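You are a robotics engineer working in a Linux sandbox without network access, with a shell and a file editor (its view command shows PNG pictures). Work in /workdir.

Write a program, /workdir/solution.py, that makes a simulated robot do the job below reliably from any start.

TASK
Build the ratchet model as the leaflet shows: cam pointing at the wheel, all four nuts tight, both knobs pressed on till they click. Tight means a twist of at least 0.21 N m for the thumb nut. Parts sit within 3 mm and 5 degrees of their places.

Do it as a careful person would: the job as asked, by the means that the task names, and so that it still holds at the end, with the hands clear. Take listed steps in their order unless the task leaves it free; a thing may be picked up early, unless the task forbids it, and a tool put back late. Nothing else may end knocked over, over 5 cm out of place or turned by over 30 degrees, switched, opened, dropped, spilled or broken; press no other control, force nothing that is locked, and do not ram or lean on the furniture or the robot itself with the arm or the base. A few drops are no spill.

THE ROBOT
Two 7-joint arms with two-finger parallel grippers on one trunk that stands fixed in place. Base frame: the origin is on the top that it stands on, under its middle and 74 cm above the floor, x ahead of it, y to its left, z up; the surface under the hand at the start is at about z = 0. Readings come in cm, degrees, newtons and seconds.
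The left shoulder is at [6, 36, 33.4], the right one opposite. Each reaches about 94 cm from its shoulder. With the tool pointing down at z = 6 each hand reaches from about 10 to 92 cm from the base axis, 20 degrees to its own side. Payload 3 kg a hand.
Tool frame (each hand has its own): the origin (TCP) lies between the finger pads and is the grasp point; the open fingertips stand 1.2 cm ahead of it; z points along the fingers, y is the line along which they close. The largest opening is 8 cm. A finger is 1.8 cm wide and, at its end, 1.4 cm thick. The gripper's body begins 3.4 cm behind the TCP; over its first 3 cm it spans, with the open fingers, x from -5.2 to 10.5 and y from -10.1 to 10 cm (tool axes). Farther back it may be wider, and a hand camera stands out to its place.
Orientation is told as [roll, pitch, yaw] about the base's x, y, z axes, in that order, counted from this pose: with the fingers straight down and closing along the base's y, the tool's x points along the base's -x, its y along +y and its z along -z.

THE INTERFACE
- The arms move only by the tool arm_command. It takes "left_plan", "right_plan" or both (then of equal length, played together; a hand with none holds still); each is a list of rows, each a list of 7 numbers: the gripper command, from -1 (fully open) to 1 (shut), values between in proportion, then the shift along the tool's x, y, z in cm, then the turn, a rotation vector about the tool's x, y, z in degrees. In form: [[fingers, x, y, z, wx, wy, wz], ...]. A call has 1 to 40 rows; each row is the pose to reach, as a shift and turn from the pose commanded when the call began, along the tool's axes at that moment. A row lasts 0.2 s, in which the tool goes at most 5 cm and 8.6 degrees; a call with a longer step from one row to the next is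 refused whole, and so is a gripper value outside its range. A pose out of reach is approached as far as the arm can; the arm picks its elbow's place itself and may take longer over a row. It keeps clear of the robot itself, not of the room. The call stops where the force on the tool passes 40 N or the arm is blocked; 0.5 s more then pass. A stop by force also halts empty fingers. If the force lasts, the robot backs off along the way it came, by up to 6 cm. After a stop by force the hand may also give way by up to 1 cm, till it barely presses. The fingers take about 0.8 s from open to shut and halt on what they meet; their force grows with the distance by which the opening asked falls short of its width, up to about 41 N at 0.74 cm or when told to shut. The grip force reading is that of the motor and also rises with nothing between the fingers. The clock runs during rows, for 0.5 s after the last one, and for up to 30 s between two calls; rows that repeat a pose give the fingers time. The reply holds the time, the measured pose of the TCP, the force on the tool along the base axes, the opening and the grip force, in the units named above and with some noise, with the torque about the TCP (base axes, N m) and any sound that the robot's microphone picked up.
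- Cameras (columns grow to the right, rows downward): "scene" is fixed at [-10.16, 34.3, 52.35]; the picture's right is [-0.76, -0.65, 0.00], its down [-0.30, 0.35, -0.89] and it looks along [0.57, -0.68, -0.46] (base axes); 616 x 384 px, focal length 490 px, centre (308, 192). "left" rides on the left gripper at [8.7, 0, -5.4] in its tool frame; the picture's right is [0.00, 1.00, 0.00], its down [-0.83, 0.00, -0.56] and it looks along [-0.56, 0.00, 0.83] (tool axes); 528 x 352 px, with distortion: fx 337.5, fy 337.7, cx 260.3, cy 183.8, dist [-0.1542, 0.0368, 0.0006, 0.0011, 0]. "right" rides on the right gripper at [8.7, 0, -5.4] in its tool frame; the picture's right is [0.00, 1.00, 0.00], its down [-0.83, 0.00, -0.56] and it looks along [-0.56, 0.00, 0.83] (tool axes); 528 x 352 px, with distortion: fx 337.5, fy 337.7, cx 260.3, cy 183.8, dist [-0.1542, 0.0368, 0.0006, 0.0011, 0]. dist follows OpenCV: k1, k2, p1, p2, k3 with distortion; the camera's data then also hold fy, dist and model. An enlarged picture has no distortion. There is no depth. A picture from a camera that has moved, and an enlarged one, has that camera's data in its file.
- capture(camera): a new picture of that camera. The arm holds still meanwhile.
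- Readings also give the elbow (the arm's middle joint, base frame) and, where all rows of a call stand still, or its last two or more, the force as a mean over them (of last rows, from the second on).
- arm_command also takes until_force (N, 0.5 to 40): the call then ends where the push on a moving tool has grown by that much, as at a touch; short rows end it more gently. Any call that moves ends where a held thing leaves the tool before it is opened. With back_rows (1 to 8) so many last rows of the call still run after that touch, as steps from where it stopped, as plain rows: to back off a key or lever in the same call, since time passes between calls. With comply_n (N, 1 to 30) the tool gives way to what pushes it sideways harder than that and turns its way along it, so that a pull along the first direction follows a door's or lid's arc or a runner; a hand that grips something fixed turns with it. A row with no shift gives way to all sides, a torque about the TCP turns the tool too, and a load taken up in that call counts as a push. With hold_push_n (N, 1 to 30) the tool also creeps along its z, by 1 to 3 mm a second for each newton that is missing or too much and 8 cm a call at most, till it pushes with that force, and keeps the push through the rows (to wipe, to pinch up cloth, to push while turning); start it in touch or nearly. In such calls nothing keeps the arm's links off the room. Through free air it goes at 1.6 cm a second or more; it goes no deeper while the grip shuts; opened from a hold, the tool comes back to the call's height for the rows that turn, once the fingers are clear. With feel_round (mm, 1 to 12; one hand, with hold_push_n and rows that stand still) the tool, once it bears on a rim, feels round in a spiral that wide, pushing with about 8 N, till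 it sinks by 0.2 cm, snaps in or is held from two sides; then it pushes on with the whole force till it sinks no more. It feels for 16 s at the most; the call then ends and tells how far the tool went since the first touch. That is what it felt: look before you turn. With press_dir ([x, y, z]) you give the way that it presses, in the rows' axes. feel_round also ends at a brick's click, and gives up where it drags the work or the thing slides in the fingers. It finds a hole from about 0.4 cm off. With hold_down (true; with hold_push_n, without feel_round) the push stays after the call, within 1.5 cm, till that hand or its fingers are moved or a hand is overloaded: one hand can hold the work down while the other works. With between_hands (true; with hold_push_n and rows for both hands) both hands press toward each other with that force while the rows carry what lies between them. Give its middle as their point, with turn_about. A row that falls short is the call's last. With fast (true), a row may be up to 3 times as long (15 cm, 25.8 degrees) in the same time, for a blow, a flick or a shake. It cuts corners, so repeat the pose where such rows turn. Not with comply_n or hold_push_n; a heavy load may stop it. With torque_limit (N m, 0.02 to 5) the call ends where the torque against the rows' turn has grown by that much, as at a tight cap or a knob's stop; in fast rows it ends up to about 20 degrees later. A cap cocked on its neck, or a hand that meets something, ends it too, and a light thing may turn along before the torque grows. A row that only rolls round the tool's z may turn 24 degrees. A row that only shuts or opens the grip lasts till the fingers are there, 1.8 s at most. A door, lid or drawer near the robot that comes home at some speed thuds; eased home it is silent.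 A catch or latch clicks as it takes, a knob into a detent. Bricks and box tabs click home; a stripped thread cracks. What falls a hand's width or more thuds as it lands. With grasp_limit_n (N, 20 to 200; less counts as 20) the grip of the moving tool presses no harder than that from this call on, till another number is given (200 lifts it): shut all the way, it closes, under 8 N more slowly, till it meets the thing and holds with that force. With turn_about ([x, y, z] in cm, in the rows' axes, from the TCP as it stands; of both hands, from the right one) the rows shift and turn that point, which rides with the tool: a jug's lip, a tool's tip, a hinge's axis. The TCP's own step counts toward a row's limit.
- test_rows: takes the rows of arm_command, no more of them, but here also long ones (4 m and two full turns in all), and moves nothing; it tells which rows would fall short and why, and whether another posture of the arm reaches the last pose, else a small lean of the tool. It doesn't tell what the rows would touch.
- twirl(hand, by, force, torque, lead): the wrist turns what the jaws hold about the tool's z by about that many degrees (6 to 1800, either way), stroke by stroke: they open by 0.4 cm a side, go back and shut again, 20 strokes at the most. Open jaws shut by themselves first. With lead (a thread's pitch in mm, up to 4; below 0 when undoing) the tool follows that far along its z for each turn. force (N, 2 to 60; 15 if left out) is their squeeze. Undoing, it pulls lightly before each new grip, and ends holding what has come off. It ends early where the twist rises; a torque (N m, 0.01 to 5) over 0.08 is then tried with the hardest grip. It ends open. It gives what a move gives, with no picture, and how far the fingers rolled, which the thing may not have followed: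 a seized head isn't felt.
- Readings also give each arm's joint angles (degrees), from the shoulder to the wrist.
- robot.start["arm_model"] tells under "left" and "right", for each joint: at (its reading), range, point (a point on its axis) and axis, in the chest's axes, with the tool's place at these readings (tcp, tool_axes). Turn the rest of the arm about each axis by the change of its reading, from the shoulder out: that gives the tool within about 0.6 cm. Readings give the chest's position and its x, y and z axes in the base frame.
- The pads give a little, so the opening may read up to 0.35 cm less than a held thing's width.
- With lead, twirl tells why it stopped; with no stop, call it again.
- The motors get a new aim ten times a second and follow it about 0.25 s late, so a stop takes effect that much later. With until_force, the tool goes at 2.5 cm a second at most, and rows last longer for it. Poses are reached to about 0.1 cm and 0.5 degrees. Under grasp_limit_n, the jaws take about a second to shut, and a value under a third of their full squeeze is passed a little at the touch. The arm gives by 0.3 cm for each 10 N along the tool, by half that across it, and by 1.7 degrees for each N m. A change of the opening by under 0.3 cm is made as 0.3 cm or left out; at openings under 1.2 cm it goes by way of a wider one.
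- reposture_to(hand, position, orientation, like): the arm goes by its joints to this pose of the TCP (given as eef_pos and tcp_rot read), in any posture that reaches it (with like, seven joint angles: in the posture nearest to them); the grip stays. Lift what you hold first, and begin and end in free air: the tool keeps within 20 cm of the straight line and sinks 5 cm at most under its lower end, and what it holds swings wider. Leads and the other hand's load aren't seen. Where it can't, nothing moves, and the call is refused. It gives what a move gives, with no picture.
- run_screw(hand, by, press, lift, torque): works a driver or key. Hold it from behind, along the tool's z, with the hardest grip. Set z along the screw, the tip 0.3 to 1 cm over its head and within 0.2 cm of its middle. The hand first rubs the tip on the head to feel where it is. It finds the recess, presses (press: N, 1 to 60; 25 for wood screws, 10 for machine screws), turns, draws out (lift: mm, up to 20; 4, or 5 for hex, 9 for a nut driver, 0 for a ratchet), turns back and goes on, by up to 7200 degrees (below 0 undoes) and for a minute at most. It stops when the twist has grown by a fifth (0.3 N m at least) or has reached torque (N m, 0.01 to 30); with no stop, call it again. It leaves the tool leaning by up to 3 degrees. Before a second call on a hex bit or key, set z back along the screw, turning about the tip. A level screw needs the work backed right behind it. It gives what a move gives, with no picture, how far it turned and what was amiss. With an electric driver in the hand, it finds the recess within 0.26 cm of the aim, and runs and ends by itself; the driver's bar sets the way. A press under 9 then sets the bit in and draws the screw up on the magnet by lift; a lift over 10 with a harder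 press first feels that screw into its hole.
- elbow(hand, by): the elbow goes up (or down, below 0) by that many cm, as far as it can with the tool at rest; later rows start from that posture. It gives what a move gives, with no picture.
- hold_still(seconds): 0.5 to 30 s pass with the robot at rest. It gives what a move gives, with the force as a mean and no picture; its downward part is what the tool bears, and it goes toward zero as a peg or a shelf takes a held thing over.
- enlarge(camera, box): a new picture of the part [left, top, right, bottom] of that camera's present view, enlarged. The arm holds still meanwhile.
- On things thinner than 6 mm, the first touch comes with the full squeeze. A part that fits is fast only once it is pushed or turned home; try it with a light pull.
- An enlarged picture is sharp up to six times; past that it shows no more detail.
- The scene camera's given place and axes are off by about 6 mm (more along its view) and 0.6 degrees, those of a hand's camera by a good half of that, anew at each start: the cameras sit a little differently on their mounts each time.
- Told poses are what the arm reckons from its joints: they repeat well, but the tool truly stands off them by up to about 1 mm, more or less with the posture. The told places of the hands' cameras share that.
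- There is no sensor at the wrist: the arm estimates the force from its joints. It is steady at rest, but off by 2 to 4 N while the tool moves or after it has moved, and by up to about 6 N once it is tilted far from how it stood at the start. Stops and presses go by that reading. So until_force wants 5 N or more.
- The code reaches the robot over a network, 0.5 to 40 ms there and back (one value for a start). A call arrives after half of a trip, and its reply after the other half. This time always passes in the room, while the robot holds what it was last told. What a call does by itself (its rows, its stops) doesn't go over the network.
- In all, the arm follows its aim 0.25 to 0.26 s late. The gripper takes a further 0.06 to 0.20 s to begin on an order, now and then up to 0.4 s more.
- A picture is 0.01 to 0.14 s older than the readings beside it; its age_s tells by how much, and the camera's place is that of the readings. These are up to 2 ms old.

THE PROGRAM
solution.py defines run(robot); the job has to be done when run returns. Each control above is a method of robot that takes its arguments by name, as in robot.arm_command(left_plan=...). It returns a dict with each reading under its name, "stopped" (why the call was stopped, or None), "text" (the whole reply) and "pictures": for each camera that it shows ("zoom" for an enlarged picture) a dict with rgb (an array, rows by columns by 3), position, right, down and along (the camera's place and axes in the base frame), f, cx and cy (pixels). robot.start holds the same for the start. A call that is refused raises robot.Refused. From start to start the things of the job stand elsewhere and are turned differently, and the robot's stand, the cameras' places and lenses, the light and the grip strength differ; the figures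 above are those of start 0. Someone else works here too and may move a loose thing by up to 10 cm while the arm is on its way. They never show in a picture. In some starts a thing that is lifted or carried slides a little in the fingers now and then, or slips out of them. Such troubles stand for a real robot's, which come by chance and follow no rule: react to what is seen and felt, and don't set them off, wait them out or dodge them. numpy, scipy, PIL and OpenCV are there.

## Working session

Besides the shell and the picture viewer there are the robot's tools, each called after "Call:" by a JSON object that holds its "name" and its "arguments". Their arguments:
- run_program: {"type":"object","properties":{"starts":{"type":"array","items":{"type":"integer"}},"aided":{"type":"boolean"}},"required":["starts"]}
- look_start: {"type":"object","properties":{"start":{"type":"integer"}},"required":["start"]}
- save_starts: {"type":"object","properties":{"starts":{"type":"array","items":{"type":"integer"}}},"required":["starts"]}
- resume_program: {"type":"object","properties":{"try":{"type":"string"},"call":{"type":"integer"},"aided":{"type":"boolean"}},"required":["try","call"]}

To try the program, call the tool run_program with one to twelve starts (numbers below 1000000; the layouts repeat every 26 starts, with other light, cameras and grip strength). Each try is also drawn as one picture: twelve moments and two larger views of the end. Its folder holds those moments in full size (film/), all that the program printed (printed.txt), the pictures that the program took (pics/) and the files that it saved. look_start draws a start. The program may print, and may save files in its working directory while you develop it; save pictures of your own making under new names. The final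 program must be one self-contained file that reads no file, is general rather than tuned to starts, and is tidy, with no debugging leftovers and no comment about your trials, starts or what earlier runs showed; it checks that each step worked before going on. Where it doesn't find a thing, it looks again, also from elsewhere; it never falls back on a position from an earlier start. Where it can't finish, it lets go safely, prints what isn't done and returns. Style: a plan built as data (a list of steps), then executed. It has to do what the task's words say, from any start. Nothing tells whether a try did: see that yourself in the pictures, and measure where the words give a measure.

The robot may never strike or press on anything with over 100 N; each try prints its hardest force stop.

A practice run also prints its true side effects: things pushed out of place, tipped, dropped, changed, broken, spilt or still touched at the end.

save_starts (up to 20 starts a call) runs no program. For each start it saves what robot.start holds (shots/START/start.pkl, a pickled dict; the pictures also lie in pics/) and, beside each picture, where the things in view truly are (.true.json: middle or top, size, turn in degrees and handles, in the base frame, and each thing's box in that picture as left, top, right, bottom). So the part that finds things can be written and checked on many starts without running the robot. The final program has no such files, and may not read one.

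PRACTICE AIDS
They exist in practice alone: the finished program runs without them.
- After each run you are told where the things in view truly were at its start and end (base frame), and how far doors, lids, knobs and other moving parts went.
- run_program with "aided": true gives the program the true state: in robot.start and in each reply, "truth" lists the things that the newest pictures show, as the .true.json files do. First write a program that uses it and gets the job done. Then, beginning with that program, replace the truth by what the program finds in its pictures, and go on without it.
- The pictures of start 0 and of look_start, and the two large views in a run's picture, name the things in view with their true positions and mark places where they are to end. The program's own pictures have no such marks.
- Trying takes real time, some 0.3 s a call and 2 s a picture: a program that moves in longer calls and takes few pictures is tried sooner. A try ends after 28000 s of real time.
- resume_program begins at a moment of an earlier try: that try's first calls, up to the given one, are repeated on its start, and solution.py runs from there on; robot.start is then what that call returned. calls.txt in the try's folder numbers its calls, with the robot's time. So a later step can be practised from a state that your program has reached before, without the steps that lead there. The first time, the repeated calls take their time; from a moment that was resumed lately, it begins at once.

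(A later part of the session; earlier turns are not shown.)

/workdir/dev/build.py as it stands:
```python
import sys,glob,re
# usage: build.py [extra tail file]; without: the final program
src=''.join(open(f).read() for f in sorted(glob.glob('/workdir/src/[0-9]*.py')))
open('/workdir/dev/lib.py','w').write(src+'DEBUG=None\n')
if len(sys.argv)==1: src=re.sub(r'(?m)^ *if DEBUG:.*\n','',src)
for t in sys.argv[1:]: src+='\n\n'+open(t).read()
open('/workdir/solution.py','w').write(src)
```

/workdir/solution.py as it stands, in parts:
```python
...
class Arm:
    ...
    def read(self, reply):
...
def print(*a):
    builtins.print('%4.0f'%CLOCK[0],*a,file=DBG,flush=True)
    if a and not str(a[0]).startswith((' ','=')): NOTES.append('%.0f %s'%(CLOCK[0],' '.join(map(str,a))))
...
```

```bash
cd /workdir; grep -B5 -A5 "arm was blocked" runs/074_start81/dbg.txt | cut -c1-170; cat src/6_fitting.py
```

```text
 154    57 placed wheel [ 19.56 -18.86   2.64  67.38] d [0.03 0.01 0.03 3.48] 0.64/1.00 T [19.6, -18.9, 5.1] -18.0 t0
 154    placed [ 0.02 -0.02  0.03  3.48]
 155 == step 4 put the green pawl on its pin
 155   take green pawl right lean 6 lift [ 1.97 -2.26 10.5 ] cost 116/24 ROUGH
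 188    58 hover green pawl [ 17.23 -42.78  -0.01 123.22] d [-0.05 -0.01 -0.01  0.33] 0.91/1.00 T [18.3, -44.6, 1.1] 122.0 t0
 190    STOP stopped in row 2 (right hand): the arm was blocked (arm near the robot's body); the commanded pose is now the 
 190    STOP stopped in row 2 (right hand): the arm was blocked (arm near the robot's body); the commanded pose is now the 
 197    width 1.22 27.6
 199    REF [   1.  -11.  -29. -166.  157.  199.   88.] -> [ -20.   10.   20. -149.  150.  203.  -46.] [ 33.4 -43.1  10.5] guard 4.6>10.6 w 1.22
 228    59 identify green pawl [ 32.16 -38.99   0.01  40.11] d [-0.04 -0.06  0.01  0.11] 0.99/0.68 T [30.4, -40.3, 1.1] 39.0 t0
 228   take green pawl right lean 0 lift [ 0.   0.  10.5] cost 27/38 
 238    60 hover green pawl [ 32.15 -38.99  -0.    40.24] d [-0.01 -0.   -0.01  0.13] 0.92/1.00 T [30.4, -40.3, 1.1] 39.0 t0


# ---------------------------------------------------------------- measuring a part by its edges

ON_TABLE = (1.0, 1.0, 0.03, 0, 0, 10)    # how far a pose may be off: shifts, then turns
ON_AXIS = (0.05, 0.05, 0.05, 0, 0, 10)
LEVEL = (1, 1, 0, 0, 0, 1)               # which of these are searched through


def edge_points(kind, eye):
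    """Points on a part's edges as seen from a place, all in its own frame: points, directions, shades."""
    rows = []
    for prism in (prism for prism in kind.prisms if prism.drawn and (prism.high > 0 or eye[2] < 0)):
        middle = prism.outline.mean(0)
        if prism.radius:
            angles = np.linspace(0, 2 * np.pi, int(16 + 28 * prism.radius), endpoint=False)
            spokes = np.c_[np.cos(angles), np.sin(angles)]
            rim = np.c_[middle + prism.radius * spokes, -spokes[:, 1], spokes[:, 0]]
            towards = eye[:2] - middle
            half = np.arccos(min(prism.radius / length(towards), 1))
            sides = np.arctan2(towards[1], towards[0]) + np.array([half, -half])
            uprights = middle + prism.radius * np.c_[np.cos(sides), np.sin(sides)]
        else:
            uprights = prism.outline
            rim = np.array([(*(a + share * (b - a)), *((b - a) / length(b - a)))
                            for a, b in zip(prism.outline, np.roll(prism.outline, -1, axis=0))
                            for share in np.linspace(0, 1, min(int(length(b - a) / 0.15) + 3, 70))[1:-1]])
        flat, side = prism.low == prism.high, 1 if prism.high > 0 else -1
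        rows += [(x, y, prism.low, side * dx, side * dy, 0, *prism.shade, 0.15 * side if flat else 0.01) for x, y, dx, dy in rim]
        rows += [(x - dy * prism.chamfer, y + dx * prism.chamfer, prism.high, dx, dy, 0, 0, 0, 0, 0.01 if prism.chamfer else -0.01)
                 for x, y, dx, dy in rim if not flat]
        rows += [(x, y, z, 0, 0, 1, 0, 0, 0, 0) for z in np.arange(prism.low + 0.2, prism.high - 0.1, 0.15) for x, y in uprights]
    rows = np.array(rows)
    shown = ~hidden(rows[:, :3] + rows[:, 9:] * (0, 0, 1), eye, kind.prisms, -0.04)
    return rows[shown, :3], rows[shown, 3:6], rows[shown, 6:9]


def hidden(points, eye, prisms, margin):
    """Which points cannot be seen from a place because of the prisms, grown by a margin."""
    result, rays = np.zeros(len(points), bool), eye - points
    for prism in (prism for prism in prisms if prism.high > prism.low and not prism.clear):
        normals, limits = prism.faces
        limits = limits + np.r_[np.full(len(limits) - 2, margin), max(margin, 0), 0]
        speeds = rays @ normals.T + 1e-12
        crossings = (limits - points @ normals.T) / speeds
        result |= np.where(speeds < 0, crossings, 0).max(1).clip(0) < np.where(speeds > 0, crossings, 1).min(1).clip(None, 1)
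    return result


@dataclass
class Edges:
    """Edges found in one view near those of the drawing."""
    view: View
    points: np.ndarray
    pixels: np.ndarray
    normals: np.ndarray
    scales: np.ndarray     # cm per pixel
    strong: np.ndarray
    share: float           # of the drawing's edges that the view can show
    votes: np.ndarray      # for an edge at each half pixel across the drawing's

    def misses(self, frame, camera_frame=None):
        offsets = self.view.project(carry(frame, self.points), camera_frame) - self.pixels
        return (offsets * self.normals).sum(1) * self.scales


def find_edges(view, kind, frame, others, reach):
    eye = view.frame[:3, 3]
    points, directions, shades = edge_points(kind, carry(inverse(frame), eye))
    places = carry(frame, points)
    pixels = view.project(places)
    in_tool = carry(inverse(view.tool), np.vstack([places, eye]))
    shown = view.holds(pixels, 4) & ~hidden(in_tool[:-1], in_tool[-1], hand_prisms(view.opening)[:6], 0.1)
    for other in others:
        if length(other.frame[:2, 3] - frame[:2, 3]) < 20:
            back = inverse(other.frame)
            shown &= ~hidden(carry(back, places + (0, 0, 0.2)), carry(back, eye), other.kind.prisms, 0.15)
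    along = view.project(carry(frame, points + 0.01 * directions)) - pixels
    scales = length(places - eye) / view.focal
    shown &= length(along) * scales > 0.002
    points, pixels, along, scales, shades = (rows[shown] for rows in (points, pixels, along, scales, shades))
    along = along / length(along)[:, None]
    normals = np.c_[along[:, 1], -along[:, 0]]    # they point into a figure that is seen from above
    width = max(reach / scales.mean(), 3) if len(points) else 3
    steps = np.arange(-width - 1.5, width + 1.6, 0.5)
    samples = (pixels[:, None, None] + steps[:, None, None] * normals[:, None, None]
               + np.linspace(-3, 3, 4)[:, None] * along[:, None, None])
    profiles = np.stack([ndimage.map_coordinates(view.smooth[..., k], [samples[..., 1], samples[..., 0]], order=1,
                                                 mode="nearest").mean(-1) for k in range(3)], -1)
    slopes = profiles[:, 6:] - profiles[:, :-6]
    strength = np.where(shades.any(1)[:, None], (slopes * shades[:, None]).sum(-1), length(slopes))
    strength = strength / (profiles.mean((1, 2))[:, None] + 20)
    steps, rows = steps[3:-3], np.arange(len(points))
    peaks = (strength[:, 1:-1] >= strength[:, :-2]) & (strength[:, 1:-1] > strength[:, 2:])
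    best = (peaks * np.sqrt(strength[:, 1:-1].clip(0)) * np.exp(-(steps[1:-1] / width) ** 2)).argmax(1) + 1
    before, top, after = (strength[rows, best + k] for k in (-1, 0, 1))
    offsets = steps[best] + (0.25 * (before - after) / np.minimum(before - 2 * top + after, -1e-9)).clip(-0.5, 0.5)
    votes = ndimage.grey_dilation(peaks * np.sqrt(strength[:, 1:-1].clip(0.03, 0.25) - 0.03), size=(1, 5))
    return Edges(view, points, pixels + offsets[:, None] * normals, normals, scales,
                 peaks[rows, best - 1] & (top > 0.06), shown.mean(), ndimage.gaussian_filter1d(votes, 2, mode="constant"))


def nudged(frame, change, pivot):
    """A pose shifted and turned along the axes of another."""
    return pivot @ screw(change) @ inverse(pivot) @ frame


def best_shift(kind, frame, views, others, reach, searched=LEVEL, axes=np.eye(3)):
    """The pose within a reach, along and about some axes, at which most of a part's edges are met."""
    pivot, along = pose(frame[:3, 3], axes), np.linspace(-reach, reach, 25)
    turns = np.degrees(along[::2] / kind.reach) if kind.closing else [0]
    ranges = [along] * 3 + [np.linspace(-1, 1, 13) * min(15, 60 / kind.extent)] * 2 + [turns]
    trials = np.array(list(itertools.product(*(values if wanted else [0] for values, wanted in zip(ranges, searched)))))
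    scores = -1e-3 * length(trials)
    for edges in (find_edges(view, kind, frame, others, 1.5 * reach) for view in views):
        rates = np.array([edges.misses(nudged(frame, 0.01 * unit, pivot)) - edges.misses(frame) for unit in np.eye(6)])
        count = edges.votes.shape[1]
        index = np.rint(count / 2 - 0.5 + 200 * trials @ rates / edges.scales).astype(int).clip(0, count - 1)
        scores += edges.votes[np.arange(len(edges.points)), index].sum(1)
    return nudged(frame, trials[scores.argmax()], pivot)


@dataclass
class Match:
    kind: Kind
    frame: np.ndarray
    support: float    # the share of the visible edges that were found where the drawing has them
    shown: float
    count: int = 0    # of the edge points that were looked for
    score: float = 0.0


def refine(kind, frame, views, others=(), slack=ON_TABLE, reaches=(0.4, 0.2, 0.1), axes=np.eye(3), mount_slack=np.zeros(6)):
    """Fit a part's pose, and if wanted the camera's mounting, to the edges in some views."""
    camera, slack = views[0].camera, np.r_[slack, mount_slack]
    free, first_mount, state = np.flatnonzero(slack), camera.mount.copy(), np.zeros(12)

    def placed(values):
        return nudged(frame, values[:6], pose(frame[:3, 3], axes))

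    def misses(values):
        lens = LENS @ screw(first_mount + values[6:])
        return np.concatenate([edges.misses(placed(values), edges.view.tool @ lens) for edges in found])

    for reach in reaches:
        found = [find_edges(view, kind, placed(state), others, reach) for view in views]
        strong, scales = (np.concatenate([getattr(edges, name) for edges in found]) for name in ("strong", "scales"))
        if strong.sum() < 12:
            return Match(kind, frame, 0.0, max(edges.share for edges in found))
        noise = np.hypot(0.015, 0.5 * scales)
        for softness in (reach, reach / 2, reach / 4, reach / 4):
            errors = misses(state)
            jacobian = np.stack([misses(state + 1e-3 * np.eye(12)[k]) - errors for k in free], 1) / 1e-3
            weights = strong / (1 + (errors / np.hypot(softness, noise)) ** 2) ** 2 / noise ** 2
            weights = weights * min(1, 60 * len(views) / strong.sum())
            normal = jacobian.T @ (jacobian * weights[:, None]) + np.diag(slack[free] ** -2.0)
            state[free] -= np.linalg.solve(normal, jacobian.T @ (weights * errors) + state[free] / slack[free] ** 2)
        camera.mount = first_mount + state[6:]
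    support = (strong & (np.abs(misses(state)) < np.hypot(0.05, 1.2 * scales))).mean()
    return Match(kind, placed(state), support, max(edges.share for edges in found), len(strong))


def locate(kind, frame, views, others=(), reach=0.6, slack=ON_TABLE, searched=LEVEL, axes=np.eye(3)):
    """Measure a part that lies within a reach of where it is thought to be."""
    start = best_shift(kind, frame, views, others, reach, searched, axes)
    return refine(kind, start, views, others, slack, (max(reach / 4, 0.15), 0.15, 0.1), axes)


# ---------------------------------------------------------------- finding a part by its colour and outline

def sketch(kind, yaw, slant, cell, half):
    """How a part shows in the evidence at its level, seen along a slant (cm aside per cm of height)."""
    image = np.zeros((2 * half + 1,) * 2, np.float32)
    side, top, hole = {"steel": (0, 1, -0.7), "black": (1, 0.6, 1)}.get(kind.colour, (1, 1, 0))

    def pixels(points):
        points = carry(upright(0, 0, 0, yaw), points)
        return ((points[:, :2] - (points[:, 2:] - kind.level) * slant) / cell + half)[:, ::-1]
    for prism in kind.prisms:
        if prism.own or (prism.drawn and prism.high > prism.low):
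            fill(image, pixels(prism.corners()), side * prism.own)
            fill(image, pixels(prism.corners([prism.high])), top * prism.own)
        elif prism.shade == DARKER and prism.high > 0:
            fill(image, pixels(prism.corners()), hole)
    return cv2.GaussianBlur(image, (0, 0), 0.8)


def likely_places(kind, views, centre, radius, close=True):
    """Poses near a point at which the views look like the part, best first, each with its likeness."""
    cell = (0.08 if close else 0.2) * (2.5 if kind is BASE else 1)
    eye = views[0].frame[:3, 3]
    slant = (eye[:2] - centre[:2]) / (eye[2] - kind.level) * close
    half = int((kind.reach + 0.6 + 1.2 * length(slant) + (kind is BASE)) / cell)
    steps = int(radius / cell)
    points = grid(centre[:2] - (half + steps) * cell, cell, (2 * (half + steps) + 1,) * 2, kind.level)
    evidence, seen = flatten(views, lambda view: view.evidence(kind.colour), points)
    if not seen.any():
        return []
    evidence = np.float32(np.where(seen, evidence, np.median(evidence[seen])))
    evidence += 0.04 * np.float32(np.indices(seen.shape).sum(0) % 2)
    yaws = range(0, 180 if kind.sign or kind is COVER else 360, 6 if close or kind is BASE else 20) if kind.closing else [0]
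    sketches = [sketch(kind, yaw, slant, cell, half) for yaw in yaws]
    scores = np.array([cv2.matchTemplate(evidence, image, cv2.TM_CCOEFF_NORMED) for image in sketches])
    best, places = scores.max(0) * seen[half:-half, half:-half], []
    for i, j in np.argwhere((best == ndimage.maximum_filter(best, int(2.5 / cell))) & (best > 0.45)):
        which = scores[:, i, j].argmax()
        contrast = best[i, j] * evidence[i:i + 2 * half + 1, j:j + 2 * half + 1].std() / sketches[which].std()
        if contrast > (0.08 if kind.colour == "steel" else 0.4):
            places.append((best[i, j], upright(*points[i + half, j + half, :2], 0, yaws[which])))
    return sorted(places, key=lambda place: -place[0])


def sign_strength(kind, frame, views):
    if not kind.sign:
        return 0.0
    colour, points = kind.sign
    values, seen = flatten(views, lambda view: view.evidence(colour), carry(frame, points)[None])
    return (values * seen).mean()


def turned_right(match, views, others):
    """The match, or one turned about the part's axis that fits better: a plunger or a cam's nose is easily missed."""
    kind, frame = match.kind, match.frame
    if kind is CAM:
        rivals = [refine(kind, frame @ upright(0, 0, 0, yaw), views, others, ON_AXIS, (0.2, 0.1)) for yaw in range(10, 360, 10)]
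        return max(match, *rivals, key=lambda rival: rival.support * (rival.shown > 0.04) + 0.01 * (rival is match))
    twin = frame @ upright(0, 0, 0, 180)
    return replace(match, frame=twin) if sign_strength(kind, twin, views) > sign_strength(kind, frame, views) + 0.2 else match


def recognise(kind, views, centre, radius, others):
    """The best match for this kind among what the views show near a point, or None."""
    matches = []
    for likeness, frame in likely_places(kind, views, centre, radius)[:2]:
        for yaw in {COVER: (0, 180, 12, 192, -12, 168)}.get(kind, (0, 180) if kind.sign else (0,)):
            start = frame @ upright(0, 0, 0, yaw)
            fits = [refine(kind, start, views, others, reaches=(0.6, 0.3, 0.15, 0.1))]
            if fits[0].support < 0.8:
                fits.append(locate(kind, start, views, others, 2.0 if kind is BASE else 0.8))
            for match in fits:
                match.score = match.support + likeness + 2 * sign_strength(kind, match.frame, views)
            matches += fits
    return max(matches, key=lambda match: match.score, default=None)
```

```bash
cd /workdir; cat src/6_fitting_b.py; sed -n 215,360p src/8_planner.py
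```

```text
# ---------------------------------------------------------------- finding a part that has fallen

ANYHOW, AT_REST = (0.5, 0.5, 0.5, 15, 15, 15), (0.5, 0.5, 0.5, 0, 0, 15)


class Outlines:
    """The directions of the edges and the colour in one view, in cells of a millimetre at some distance."""

    def __init__(self, view, kind, point, others):
        self.view, self.kind = view, kind
        self.scale = min(length(point - view.frame[:3, 3]) / view.focal / 0.1, 1)
        colour, unknown = view.coloured(kind.colour), view.unblocked.copy()
        for other, prism in ((other, prism) for other in others for prism in other.kind.prisms):
            corners = view.project(carry(other.frame, prism.corners()))
            if other.kind.colour == kind.colour and prism.own:
                fill(colour, corners, 0.4 * (other.kind is WHEEL))
            if prism.radius < 2 and length(prism.outline - prism.outline[0]).max() < 7 and prism.high > prism.low:
                fill(unknown, corners, 0.3)
            cv2.polylines(unknown, [cv2.convexHull(np.int32(corners.clip(-9999, 9999)))], True, 0.3, int(3 / self.scale))
        layers = np.dstack([view.tones, colour, unknown * view.unblocked]) * np.float32([1, 1.5, 1.5, 1, 1])
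        layers = np.dstack([cv2.resize(layer, None, fx=self.scale, fy=self.scale, interpolation=cv2.INTER_AREA)
                            for layer in np.moveaxis(layers, -1, 0)])
        down, across = np.gradient(layers[..., :3], axis=(0, 1))
        slopes = np.dstack([(across ** 2 - down ** 2).sum(-1), 2 * (across * down).sum(-1), (across ** 2 + down ** 2).sum(-1)])
        slopes = cv2.GaussianBlur(slopes, (0, 0), 0.9)
        field = np.dstack([slopes[..., :2] / (slopes[..., 2:] + 4e-4), layers[..., 3] - 0.6]) * layers[..., 4:]
        self.half = int(14 * length(kind.corners - kind.centre).max())
        self.field = cv2.copyMakeBorder(field, *[self.half] * 4, cv2.BORDER_CONSTANT)

    def cells(self, points):
        return (self.view.project(points) + 0.5) * self.scale - 0.5

    def scores(self, frame):
        """How well the part, as it shows in this pose, fits with its centre at each cell."""
        points, directions, _ = edge_points(self.kind, carry(inverse(frame), self.view.frame[:3, 3]))
        cells, middle = self.cells(carry(frame, points)), self.cells(carry(frame, self.kind.centre))
        along = self.cells(carry(frame, points + 0.01 * directions)) - cells
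        angles, weights = 2 * np.arctan2(along[:, 1], along[:, 0]), (10 * length(along)).clip(0, 1) / 100
        template = np.zeros((2 * self.half + 1, 2 * self.half + 1, 3), np.float32)
        columns, rows = np.rint(cells - middle + self.half).clip(0, 2 * self.half).astype(int).T
        np.add.at(template[..., :2], (rows, columns), -np.c_[np.cos(angles), np.sin(angles)] * weights[:, None])
        faces = np.zeros(template.shape[:2], np.float32)
        for prism in (prism for prism in self.kind.prisms if prism.own):
            fill(faces, self.cells(carry(frame, prism.corners())) - middle + self.half, 1)
        template[..., 2] = faces * 0.7 * weights.sum() / max(faces.sum(), 1)
        return cv2.matchTemplate(self.field, template, cv2.TM_CCORR) - 0.4 * weights.sum()


def lying_poses(kind, centre, step):
    """The poses in which a part may lie with its centre at a point, rest by rest."""
    return [[upright(*centre, yaw) @ rest for yaw in range(0, 360, step if kind.closing or abs(rest[2, 2]) < 0.5 else 360)]
            for rest in kind.rests]


def glimpses(kind, view, others):
    """The places in a view that look most like the part, each as a match taken to lie a little over the table."""
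    aim = view.on_level(view.size / 2, 2.0)
    outlines, matches = Outlines(view, kind, aim, others), []
    for frames in lying_poses(kind, aim, 15):
        scores = np.array([outlines.scores(frame) for frame in frames])
        best = scores.max(0)
        peaks = np.argwhere((best == ndimage.maximum_filter(best, 25)) & (best > -0.1))
        for row, column in sorted(peaks, key=lambda peak: -best[tuple(peak)])[:20]:
            centre = view.on_level(np.array([column + 0.5, row + 0.5]) / outlines.scale - 0.5, aim[2])
            match = refine(kind, pose(centre - aim) @ frames[scores[:, row, column].argmax()], [view], others, ANYHOW)
            match.score = best[row, column] + match.support
            matches.append(match)
    return matches


def examine(kind, views, eye, point, others, heading):
    """Fit a part that lies anyhow, at any height, near the line of sight from a place to a point.

    Where top and underside look alike, the way that its x axis last pointed helps to tell them apart."""
    matches = []
    sight = point + (np.arange(0.3, 9, 0.12)[:, None] - point[2]) * (eye - point) / (eye - point)[2]
    centres = (sight[:, None, None] + grid((-1.5, -1.5), 0.1, (31, 31), 0)).reshape(-1, 3)
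    fields = [Outlines(view, kind, point, ()) for view in views]
    cells = [np.rint(field.cells(centres)).clip(0, field.view.size * field.scale - 1.5).astype(int).T for field in fields]

    def rated(frame):
        scores = np.mean([field.scores(frame)[rows, columns] for field, (columns, rows) in zip(fields, cells)], 0)
        return scores.max(), pose(centres[scores.argmax()] - carry(frame, kind.centre)) @ frame

    def best_of(frames):
        return max(map(rated, frames), key=lambda pair: pair[0])[1]

    def fit(start, slack, credit):
        match = refine(kind, start, views, others, slack, (0.4, 0.25, 0.15, 0.1, 0.1))
        match.score = match.count * (match.support - 0.4 + credit + min(lowest(match.frame, kind.corners) + 0.4, 0))
        return match

    for frames in lying_poses(kind, point, 12):
        start = best_of(frames)
        opposite = [frame for frame in frames if np.trace(frame[:3, :3].T @ start[:3, :3]) < 0]
        for start in [start] + [best_of(opposite) for _ in opposite[:1]]:
            matches.append(fit(start, AT_REST, 0.04))
            for step in (20, 12, 7):
                tilts = [np.zeros(3)] + [step * turn("z", heading)[0] for heading in range(0, 360, 60)]
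                start = best_of(nudged(start, np.r_[0, 0, 0, tilt], pose(carry(start, kind.centre))) for tilt in tilts)
            matches.append(fit(start, ANYHOW, 0))
    best = max(matches, key=lambda match: match.score)
    flipped = nudged(best.frame, (0, 0, 0, 0, 180, 0) if kind is BLOCK else (0, 0, 0, 180, 0, 0), best.frame @ pose(kind.centre))
    if kind.reversible:
        best.frame = max(best.frame, flipped, key=lambda frame: frame[2, 2] + 0.9 * frame[:3, 0] @ heading)
    elif kind in (GREEN_PAWL, RED_PAWL):
        best.frame = max(best.frame, flipped, key=lambda frame: tip_support(kind, frame, views, others))
    return turned_right(best, views, others)


def tip_support(kind, frame, views, others):
    """How well the edges at a pawl's tip are met: only there does it differ from itself upside down."""
    found = [find_edges(view, kind, frame, others, 0.25) for view in views]
    misses = np.concatenate([np.where(edges.strong, edges.misses(frame), 1)[edges.points[:, 0] < -5.05] for edges in found])
    return np.exp(-(misses / 0.06) ** 2).sum() / max(len(misses), 1)
            heading = np.degrees(np.arctan2(frame[1, 2], frame[0, 2]))
            yield from self.rough_ways(arms, spots, (heading, heading + 180), min(tilt, 90))
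        else:
            yield from self.rough_ways(arms, spots, yaw_of(frame) + np.arange(90, 450, 180 if self.kind.closing else 5), 90)
        yield from self.rough_ways(arms, spots)

    def slides(self, arms, count=1500):
        """Ways to reach into a corner, set one open finger on the thing and draw it out.

        Each is the arm, its approach outside the corner, and the shift from there to the thing."""
        random, centre, lift = self.room.random, self.thing.centre, np.array([0, 0, 7.0])
        shifts = np.array([7 * turn("z", heading)[:, 0] for heading in range(0, 360, 10)])
        to_robot = np.min([length((centre + shifts)[:, :2] - foot) for foot in [(0, 0), *SHOULDERS.values()]], 0)
        shifts = shifts[np.argsort(-to_robot.clip(None, 24) - self.room.to_walls(centre + shifts).clip(None, 12))[:8]]
        shares = np.linspace(0.25, 1, 4)[:, None]
        shifts = [shift for shift in shifts if self.clears(shares * shift)]
        top = (*centre[:2], carry(self.thing.frame, self.kind.corners)[:, 2].max())
        for arm, _ in itertools.product(arms, range(60)):
            axes = turn("yxz", random.uniform((-15, -11, 0), (15, 11, 360), (count, 3))) @ FINGERS_DOWN
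            tips = random.uniform((-0.6, 4.3, FINGERTIP), (0.6, 4.9, FINGERTIP), (count, 3))
            tips[::2, 1] *= -1
            tools = pose(top, axes) @ pose(-tips)
            tools = tools[(lowest_of_hand(tools) > 0.4) & (self.hand_costs(tools, OPEN) < np.inf)]
            for tool in tools[:10]:
                joints = arm.chain.postures(tool)
                joints = joints[arm.roomy(joints)]
                for shift in shifts if len(joints) else ():
                    path, possible = arm.chain.follow(joints, shift)
                    hovers, costs = arm.rises(path[-1], lift)
                    gaps = arm.gap(path, working=True, other=arm.other.rest).min(0) * possible * (costs < np.inf)
                    best, way_out = gaps.argmax(), np.vstack([shares * shift, shift + shares * lift])
                    if gaps[best] > 0.3 and self.hand_costs(pose(way_out) @ tool, OPEN).max() < np.inf:
                        yield arm, Approach(pose(shift) @ tool, path[-1, best], hovers[best], lift, OPEN, -gaps[best]), -shift

    def free_spots(self, arms, reserved=False):
        """Places on the table with room for the thing and for a hand, the most open one first."""
        heights = np.maximum(self.room.heights([self.thing]), reserved * np.float32(BASE.height))
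        clear, open_above = (ndimage.distance_transform_edt(heights <= limit) * CELL for limit in (0, 4.5))
        clear = clear - max(self.kind.extent, self.kind.height * self.thing.toppled)
        robot = np.min([length(MAP[..., :2] - foot) for foot in [(0, 0)] + [arm.chain.foot[:2, 3] for arm in arms]], 0)
        scores = np.minimum.reduce([4 * clear, open_above, self.room.to_walls(MAP), robot - 11]).clip(None, 12)
        scores -= 0.05 * length(MAP[..., :2] - (34, -25)) + 99 * ((clear < 1) | (scores < 3) | (MAP[..., 0] < 14))
        for _ in range(6):
            spot = MAP[np.unravel_index(scores.argmax(), CELLS)]
            if scores.max() > -50:
                yield spot
            scores[length(MAP - spot) < 8] = -99

    def stops(self, arms, goal, leans, reserved=False):
        """For some free spots: the poses on each from which a hold takes the thing to its goal, if it has one."""
        for spot in self.free_spots(arms, reserved):
            frames = [upright(*spot, yaw) for yaw in range(0, 360, 30 if self.kind.closing else 360)]
            if frames := [frame for frame in frames if goal is None or any(self.ways(arms, frame, [goal], leans))]:
                yield frames

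    def relays(self, arms, goal, leans, reserved=False):
        """Holds that take the thing to a stop on the way to its goal."""
        spots = []
        for frames in itertools.islice(self.stops(arms, goal, leans, reserved), 3):
            spots.append(frames[0][:3, 3])
            yield from self.ways(arms, self.thing.frame, frames)
        yield from self.rough_ways(arms, spots) if spots else ()


# ---------------------------------------------------------------- drawing the base out to where the hands can work on it

GRIP_ON_POSTS = [(*MAIN_POST, FACE + 1.6)] + [(*stud, FACE + 5.8) for stud in STUDS]
# places on the base, and how far from a shoulder they must be for the work on them
ROOM_FOR_WORKS, ROOM_FOR_SPACERS, ROOM_FOR_NUTS = (PAWL_PINS + BLOCK_PINS + [MAIN_POST], 21.0), (STUDS, 19.5), (STUDS, 22.5)
POST_OPENING = 3.0
GYRATION = 66.0    # cm squared: how the base's friction is spread, and so how readily it turns when it is drawn


@dataclass
class Haul:
    """A straight pull on one of the base's posts."""
    arm: Arm
    post: np.ndarray
    take: Approach
    shift: np.ndarray
    swept: np.ndarray     # the cells of the map that it needs free
    blockers: list


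def crowding(room, arms, frames, need, spare=0.0):
    """For each pose of the base: by how many cm some places on it are too near the robot's body or the fixed things."""
    places, radius = need
    places = np.array([carry(frame, [(*place, 0) for place in places]) for frame in frames])
    shoulders = np.min([length(places[..., :2] - arm.chain.foot[:2, 3]) for arm in arms], 0)
    tall = np.minimum(at_cells(ndimage.distance_transform_edt(room.fixtures < 9) * CELL, places), room.to_walls(places) - 6)
    room_left = np.min([shoulders - radius, length(places) - min(radius - 4, 15.5), tall - 7], 0)
    return (spare - room_left).clip(0).sum(1)


def drawn_along(frame, post, way, distance):
    """The poses that the base takes, cm by cm, when one of its posts is drawn along a direction."""
    frames = [frame]
    for _ in range(distance):
        place = carry(frames[-1], post) * (1, 1, 0)
        lever = place[:2] - frames[-1][:2, 3]
        spin = np.degrees((lever[0] * way[1] - lever[1] * way[0]) / (GYRATION + lever @ lever))
        frames.append(upright(*place + way, spin) @ pose(-place) @ frames[-1])
    return frames


def hauls(room, arms, base, need):
    """Pulls that bring the base nearer to meeting a need for room, best first."""
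    planner, slab, options = Planner(room, base), BASE.prisms[0], []
    rim = np.vstack([np.linspace(a, b, 8) for a, b in zip(slab.corners([0]), np.roll(slab.corners([0]), 1, 0))])
    outlines = [np.vstack([carry(thing.frame, prism.corners([0])) for prism in thing.kind.prisms]) for thing in planner.others]
    points, firsts = np.vstack(outlines), np.cumsum([0] + list(map(len, outlines)))[:-1]
    for post, heading in itertools.product(np.array(GRIP_ON_POSTS), range(0, 360, 15)):
        way = turn("z", heading)[:, 0]
        frames = drawn_along(base.frame, post, way, 14)
        gaps = np.array([length((np.abs(carry(inverse(frame), points)[:, :2]) - slab.outline[0]).clip(0)) for frame in frames])
        gaps = np.minimum.reduceat(gaps, firsts, axis=1)
        blocking = np.logical_or.accumulate(gaps < np.minimum(gaps[0] - 0.3, 2.5 + 0.1 * np.arange(15)[:, None]))
        stuck = np.logical_or.accumulate([at_cells(planner.wide, carry(frame, rim)).any() for frame in frames])
        pushed = max(0, (base.frame[:3, :3] @ post) @ -way)
        options += [(blocking[n] @ [2.5 + 0.6 * thing.kind.extent for thing in planner.others] + (0.3 + 0.05 * pushed) * n, post, heading, frames[:n + 1], blocking[n])
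                    for n in range(2, 15) if not stuck[n]]
    ends = [option[3][-1] for option in options] + [base.frame]
    now, later = (crowding(room, arms, ends, need, spare=1.2) for need in (need, ROOM_FOR_NUTS))
    costs = 8 * now[:-1] + 0.6 * later[:-1].clip(None, 20) + 3 * (later[:-1] > 1) + [option[0] for option in options]
    for index in (index for index in np.argsort(costs)[:200] if now[index] < 0.7 * now[-1]):
        _, post, heading, frames, blocking = options[index]
        shift, blockers = (len(frames) - 1) * turn("z", heading)[:, 0], list(itertools.compress(planner.others, blocking))
        planner.others = [thing for thing in room.things if thing is not base and thing not in blockers]
        tools = [upright(*carry(base.frame, post), heading + side) @ pose(axes=FINGERS_DOWN) for side in (90, 270)]
        tools = [tool for tool in tools if all(
            planner.hand_costs(pose(share * shift) @ tool, POST_OPENING, [Thing(BASE, frame)]) < np.inf
            for share, frame in zip(np.linspace(0, 1, len(frames)), frames))]
        for arm in arms if tools else ():
            for take in planner.approaches(arm, tools, [POST_OPENING], [(0, CARRY_HEIGHT + 1 - post[2])], [base]):
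                path, possible = arm.chain.follow(take.joints[None], shift)
                if (possible and arm.gap(path, working=True, other=arm.other.rest).min() > 0.5
                        and arm.rises(path[-1], take.lift)[1] < np.inf):
                    swept = np.max([outline_mask(Thing(BASE, frame), slab)[0] for frame in frames], 0)
                    yield Haul(arm, post, take, shift, grown(swept, 4), blockers)
        planner.others = [thing for thing in room.things if thing is not base]
```

```bash
cd /workdir/dev; cp -r ../src ../src_074; python3 build.py; cp ../solution.py /tmp/before.py; cat > _a.py <<'E'
import ast,re,collections
s=open('/workdir/solution.py').read(); t=ast.parse(s)
loads=collections.Counter(n.id for n in ast.walk(t) if isinstance(n,ast.Name) and isinstance(n.ctx,ast.Load))
attrs=collections.Counter(n.attr for n in ast.walk(t) if isinstance(n,ast.Attribute) and isinstance(n.ctx,ast.Load))
for n in ast.walk(t):
    if isinstance(n,(ast.FunctionDef,ast.ClassDef)) and not loads[n.name] and not attrs[n.name] and n.name not in('run','__init__'): print('unused def',n.name)
    if isinstance(n,ast.Attribute) and isinstance(n.ctx,ast.Store) and not attrs[n.attr]: print('unused attr',n.attr)
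    if isinstance(n,ast.alias) and not loads[n.asname or n.name]: print('unused import',n.name)
    if isinstance(n,ast.FunctionDef):
        L={m.id for m in ast.walk(n) if isinstance(m,ast.Name) and isinstance(m.ctx,ast.Load)}
        for m in ast.walk(n):
            if isinstance(m,ast.Name) and isinstance(m.ctx,ast.Store) and m.id not in L and m.id!='_': print('unused local',n.name,m.id)
        for a in n.args.args:
            if a.arg not in L and a.arg!='self': print('unused arg',n.name,a.arg)
for n in t.body:
    if isinstance(n,ast.Assign):
        for m in ast.walk(n.targets[0]):
            if isinstance(m,ast.Name) and not loads[m.id]: print('unused const',m.id)
    if isinstance(n,ast.ClassDef):
        for m in n.body:
            if isinstance(m,ast.AnnAssign) and not attrs[m.target.id]: print('unused field',n.name,m.target.id)
print([n.name for n in ast.walk(t) if isinstance(n,(ast.FunctionDef,ast.ClassDef)) and not ast.get_docstring(n) and n.end_lineno-n.lineno>7])
E
python3 _a.py; grep -n '.\{121,\}' ../src/*.py | grep -v DEBUG | sed 's/^..\/src\///; s/_[a-z_]*\.py//'
```

```text
unused def wrapped
unused attr force
['Thing', 'link_step', 'find_edges', '__init__', 'read', 'call', '__init__', 'look_from', '__init__', 'take', 'draw_base', 'detours', 'costs_of']
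1:75:    return np.asarray(points) @ np.swapaxes(frame[..., :3, :3], -1, -2) + (frame[:3, 3] if frame.ndim == 2 else frame[:, None, :3, 3])
2:96:        angles = [(np.degrees(np.arctan2(np.hypot(x, y), z)), np.degrees(np.arctan2(y, x))) for x, y, z in ((0, 0, 1), *self.falls)]
2:133:    width=1.2, tips=3.2, closing=tuple(sorted(range(-165, 181, 15), key=abs)), level=1.2, falls=((0.45, 0.89, 0), (0.45, -0.89, 0)))
2:136:    *(bore(0.37, z, x) for x in (0.8, -0.8) for z in (0, 2.18))), width=3.0, tips=1.45, closing=(90, 270), count=2, level=1.2,
2:173:        """How far each of some points is from it, counted up to 1 cm.  What lies under a standing part counts as in it."""
2:175:        near = (length(local[..., :2]) < self.kind.extent + 1) & (local[..., 2] > floor) & (local[..., 2] < self.kind.height + 1)
4:26:    2: balls_along((-0.6, -8.8, -10.8), (-0.1, -8.7, 10.4), 10.3, 5) + balls_along((0.6, -6.5, 2.3), (0.2, -18.8, -0.7), 6.0, 4),
4:30:    HAND: balls_along((0.2, -7.9, -5.3), (0.2, 7.9, -5.3), 3.7, 7) + balls_along((0.2, -7.4, -8.3), (0.2, 7.4, -8.3), 4.2, 6)
4:232:        """From each of some postures at work: the posture after a lift into free air, and how awkward that is (inf: no way)."""
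4:238:            gaps = self.gap(np.vstack([path[:-2:2], path[-1:]])[:, possible], working=True, other=self.other.rest).min(0)
4:271:                legs.append(next((k for k in range(len(path) - 1, legs[-1] + 1, -1) if free(path[legs[-1]], path[k])), legs[-1] + 1))
4:290:                trial[k] += self.room.random.normal(0, 8, 7) + self.room.random.uniform(0, 0.2) * (path[k - 1] + path[k + 1] - 2 * path[k])
4:291:                if joint_margin(trial[k]) > 5 and effort(trial) < effort(path) and free(*trial[k - 1:k + 1]) and free(*trial[k:k + 2]):
4:317:        """Follow a leg, in pieces that the arm accepts; tells whether the arm kept to it or picked a posture of its own."""
4:324:                reply = self.call("reposture_to", hand=self.side, position=places[-1].tolist(), orientation=angles.tolist(),
4:370:        reply = self.call("arm_command", **{f"{self.side}_plan": [[self.fingers, *map(float, step)] for step in steps]}, **guards)
5:33:        rays = np.concatenate([(pixels - self.middle) / self.focal, np.ones_like(pixels[..., :1])], -1) @ frame[:3, :3].T
5:52:        return np.log(self.smooth + 4) @ np.float32([[0.333, 0.707, -0.408], [0.333, 0, 0.816], [0.333, -0.707, -0.408]])
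5:67:        return np.float32({"black": dark & dull, "steel": ~dark & dull}[colour]) if colour not in TINTS else self.evidence(colour)
6:29:        rows += [(x, y, prism.low, side * dx, side * dy, 0, *prism.shade, 0.15 * side if flat else 0.01) for x, y, dx, dy in rim]
6:30:        rows += [(x - dy * prism.chamfer, y + dx * prism.chamfer, prism.high, dx, dy, 0, 0, 0, 0, 0.01 if prism.chamfer else -0.01)
6:32:        rows += [(x, y, z, 0, 0, 1, 0, 0, 0, 0) for z in np.arange(prism.low + 0.2, prism.high - 0.1, 0.15) for x, y in uprights]
6:46:        result |= np.where(speeds < 0, crossings, 0).max(1).clip(0) < np.where(speeds > 0, crossings, 1).min(1).clip(None, 1)
6:100:                 peaks[rows, best - 1] & (top > 0.06), shown.mean(), ndimage.gaussian_filter1d(votes, 2, mode="constant"))
6:133:def refine(kind, frame, views, others=(), slack=ON_TABLE, reaches=(0.4, 0.2, 0.1), axes=np.eye(3), mount_slack=np.zeros(6)):
6:201:    yaws = range(0, 180 if kind.sign or kind is COVER else 360, 6 if close or kind is BASE else 20) if kind.closing else [0]
6:225:        rivals = [refine(kind, frame @ upright(0, 0, 0, yaw), views, others, ON_AXIS, (0.2, 0.1)) for yaw in range(10, 360, 10)]
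6:228:    return replace(match, frame=twin) if sign_strength(kind, twin, views) > sign_strength(kind, frame, views) + 0.2 else match
6:21:            cv2.polylines(unknown, [cv2.convexHull(np.int32(corners.clip(-9999, 9999)))], True, 0.3, int(3 / self.scale))
6:26:        slopes = np.dstack([(across ** 2 - down ** 2).sum(-1), 2 * (across * down).sum(-1), (across ** 2 + down ** 2).sum(-1)])
6:53:    return [[upright(*centre, yaw) @ rest for yaw in range(0, 360, step if kind.closing or abs(rest[2, 2]) < 0.5 else 360)]
6:81:    cells = [np.rint(field.cells(centres)).clip(0, field.view.size * field.scale - 1.5).astype(int).T for field in fields]
6:105:    flipped = nudged(best.frame, (0, 0, 0, 0, 180, 0) if kind is BLOCK else (0, 0, 0, 180, 0, 0), best.frame @ pose(kind.centre))
6:116:    misses = np.concatenate([np.where(edges.strong, edges.misses(frame), 1)[edges.points[:, 0] < -5.05] for edges in found])
7:93:        leaflet = np.abs(ndimage.median_filter(fronts, int(8 / CELL)) - edge) < 1.5    # it stands at the back and leans away
7:117:        views = [camera.close(middle, 7 if kind in (BASE, COVER) else kind.reach + 2.5)] + views * (kind in (BASE, COVER))
7:132:            if self.in_area(middle) and (kind is BASE or not at_cells(fixed, middle)) and not self.explained(views[0], middle):
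7:143:                if match and match.kind not in self.fallen and not self.explained(views[0], carry(match.frame, match.kind.middle)):
7:146:                        self.sightings.append((thing, views[0], views[0].project(carry(thing.frame, thing.kind.middle))))
7:148:                    for doubtful in sorted(self.things(match.kind), key=lambda thing: -thing.support)[match.kind.count:]:
7:159:            tools = [upright(*base.frame[:2, 3], 0, yaw) @ pose(axes=turn("y", lean)) @ pose((0, 0, height), FINGERS_DOWN)
7:250:                leads += [(match.score, view.frame[:3, 3], view.on_level(view.project(carry(match.frame, kind.centre)), 2))
7:276:        if match.support > 0.6 and match.shown > 0.4 and -0.8 < lowest(thing.frame, kind.corners) < beneath + 0.7 and not taken:
8:85:                walls = np.minimum(walls, 0.5 + ball_gaps(points, np.zeros(points.shape[1]), MAST[:22, :3], MAST[:22, 3]))
8:104:        fits = np.array([self.hand_costs(tools, opening, also) + 4 * rank for rank, opening in enumerate(openings)]) + extra_costs
8:122:                    if self.hand_costs(pose(steps) @ tool, opening, also).max() < np.inf and (not across or self.clears(steps)):
8:167:        """Holds picked at random on the thing as it lies: the tool poses, the points pinched, and how poor each hold is."""
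8:189:        swung = pose(axes=Rotation.from_rotvec(tools[:, :3, 1] * swings[:, None], degrees=True).as_matrix()) @ pose(-anchors)
8:202:            for take in itertools.islice(self.approaches(arm, tools, (3.2, 4.5, 6.2, OPEN), LIFTS, [self.thing], costs), 8):
8:209:        """Holds that take a toppled thing to a free spot and turn it towards upright, or at least get it into the open."""
8:218:            yield from self.rough_ways(arms, spots, yaw_of(frame) + np.arange(90, 450, 180 if self.kind.closing else 5), 90)
8:247:                        yield arm, Approach(pose(shift) @ tool, path[-1, best], hovers[best], lift, OPEN, -gaps[best]), -shift
8:279:# ---------------------------------------------------------------- drawing the base out to where the hands can work on it
8:283:ROOM_FOR_WORKS, ROOM_FOR_SPACERS, ROOM_FOR_NUTS = (PAWL_PINS + BLOCK_PINS + [MAIN_POST], 21.0), (STUDS, 19.5), (STUDS, 22.5)
8:304:    tall = np.minimum(at_cells(ndimage.distance_transform_edt(room.fixtures < 9) * CELL, places), room.to_walls(places) - 6)
8:324:    outlines = [np.vstack([carry(thing.frame, prism.corners([0])) for prism in thing.kind.prisms]) for thing in planner.others]
8:329:        gaps = np.array([length((np.abs(carry(inverse(frame), points)[:, :2]) - slab.outline[0]).clip(0)) for frame in frames])
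8:334:        options += [(blocking[n] @ [2.5 + 0.6 * thing.kind.extent for thing in planner.others] + (0.3 + 0.05 * pushed) * n, post, heading, frames[:n + 1], blocking[n])
8:341:        shift, blockers = (len(frames) - 1) * turn("z", heading)[:, 0], list(itertools.compress(planner.others, blocking))
9:56:        self.room.walls = [(normal, min(offset, (balls[:, :2] @ normal - radii).min())) for normal, offset in near_walls]
9:69:        for eye, target in (((34, -36, 52), (36, -46, 0)), ((38, -32, 56), (38, -54, 0)), ((30, -26, 50), (32, -40, 0))):
9:182:            thing.frame = match.frame if kind.closing or thing.toppled else pose(match.frame[:3, 3], thing.frame[:3, :3])
9:281:            planners = [Planner(self.room, thing) for thing in [thing for thing in loose if thing.frame[2, 3] > 0.3] or loose]
9:290:                if not way and not any(planners[0].stops(self.arms, goal, leans)) and self.make_room(([place.seat[:2, 3]], 26.0)):
9:303:        """Draw the base away from the robot's body until some places on it can be worked on; tells whether it was moved."""
9:583:PAWLS = (Place(GREEN_PAWL, upright(*PAWL_PINS[0], FACE), FACE + 2.2), Place(RED_PAWL, upright(*PAWL_PINS[1], FACE), FACE + 2.2))
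```

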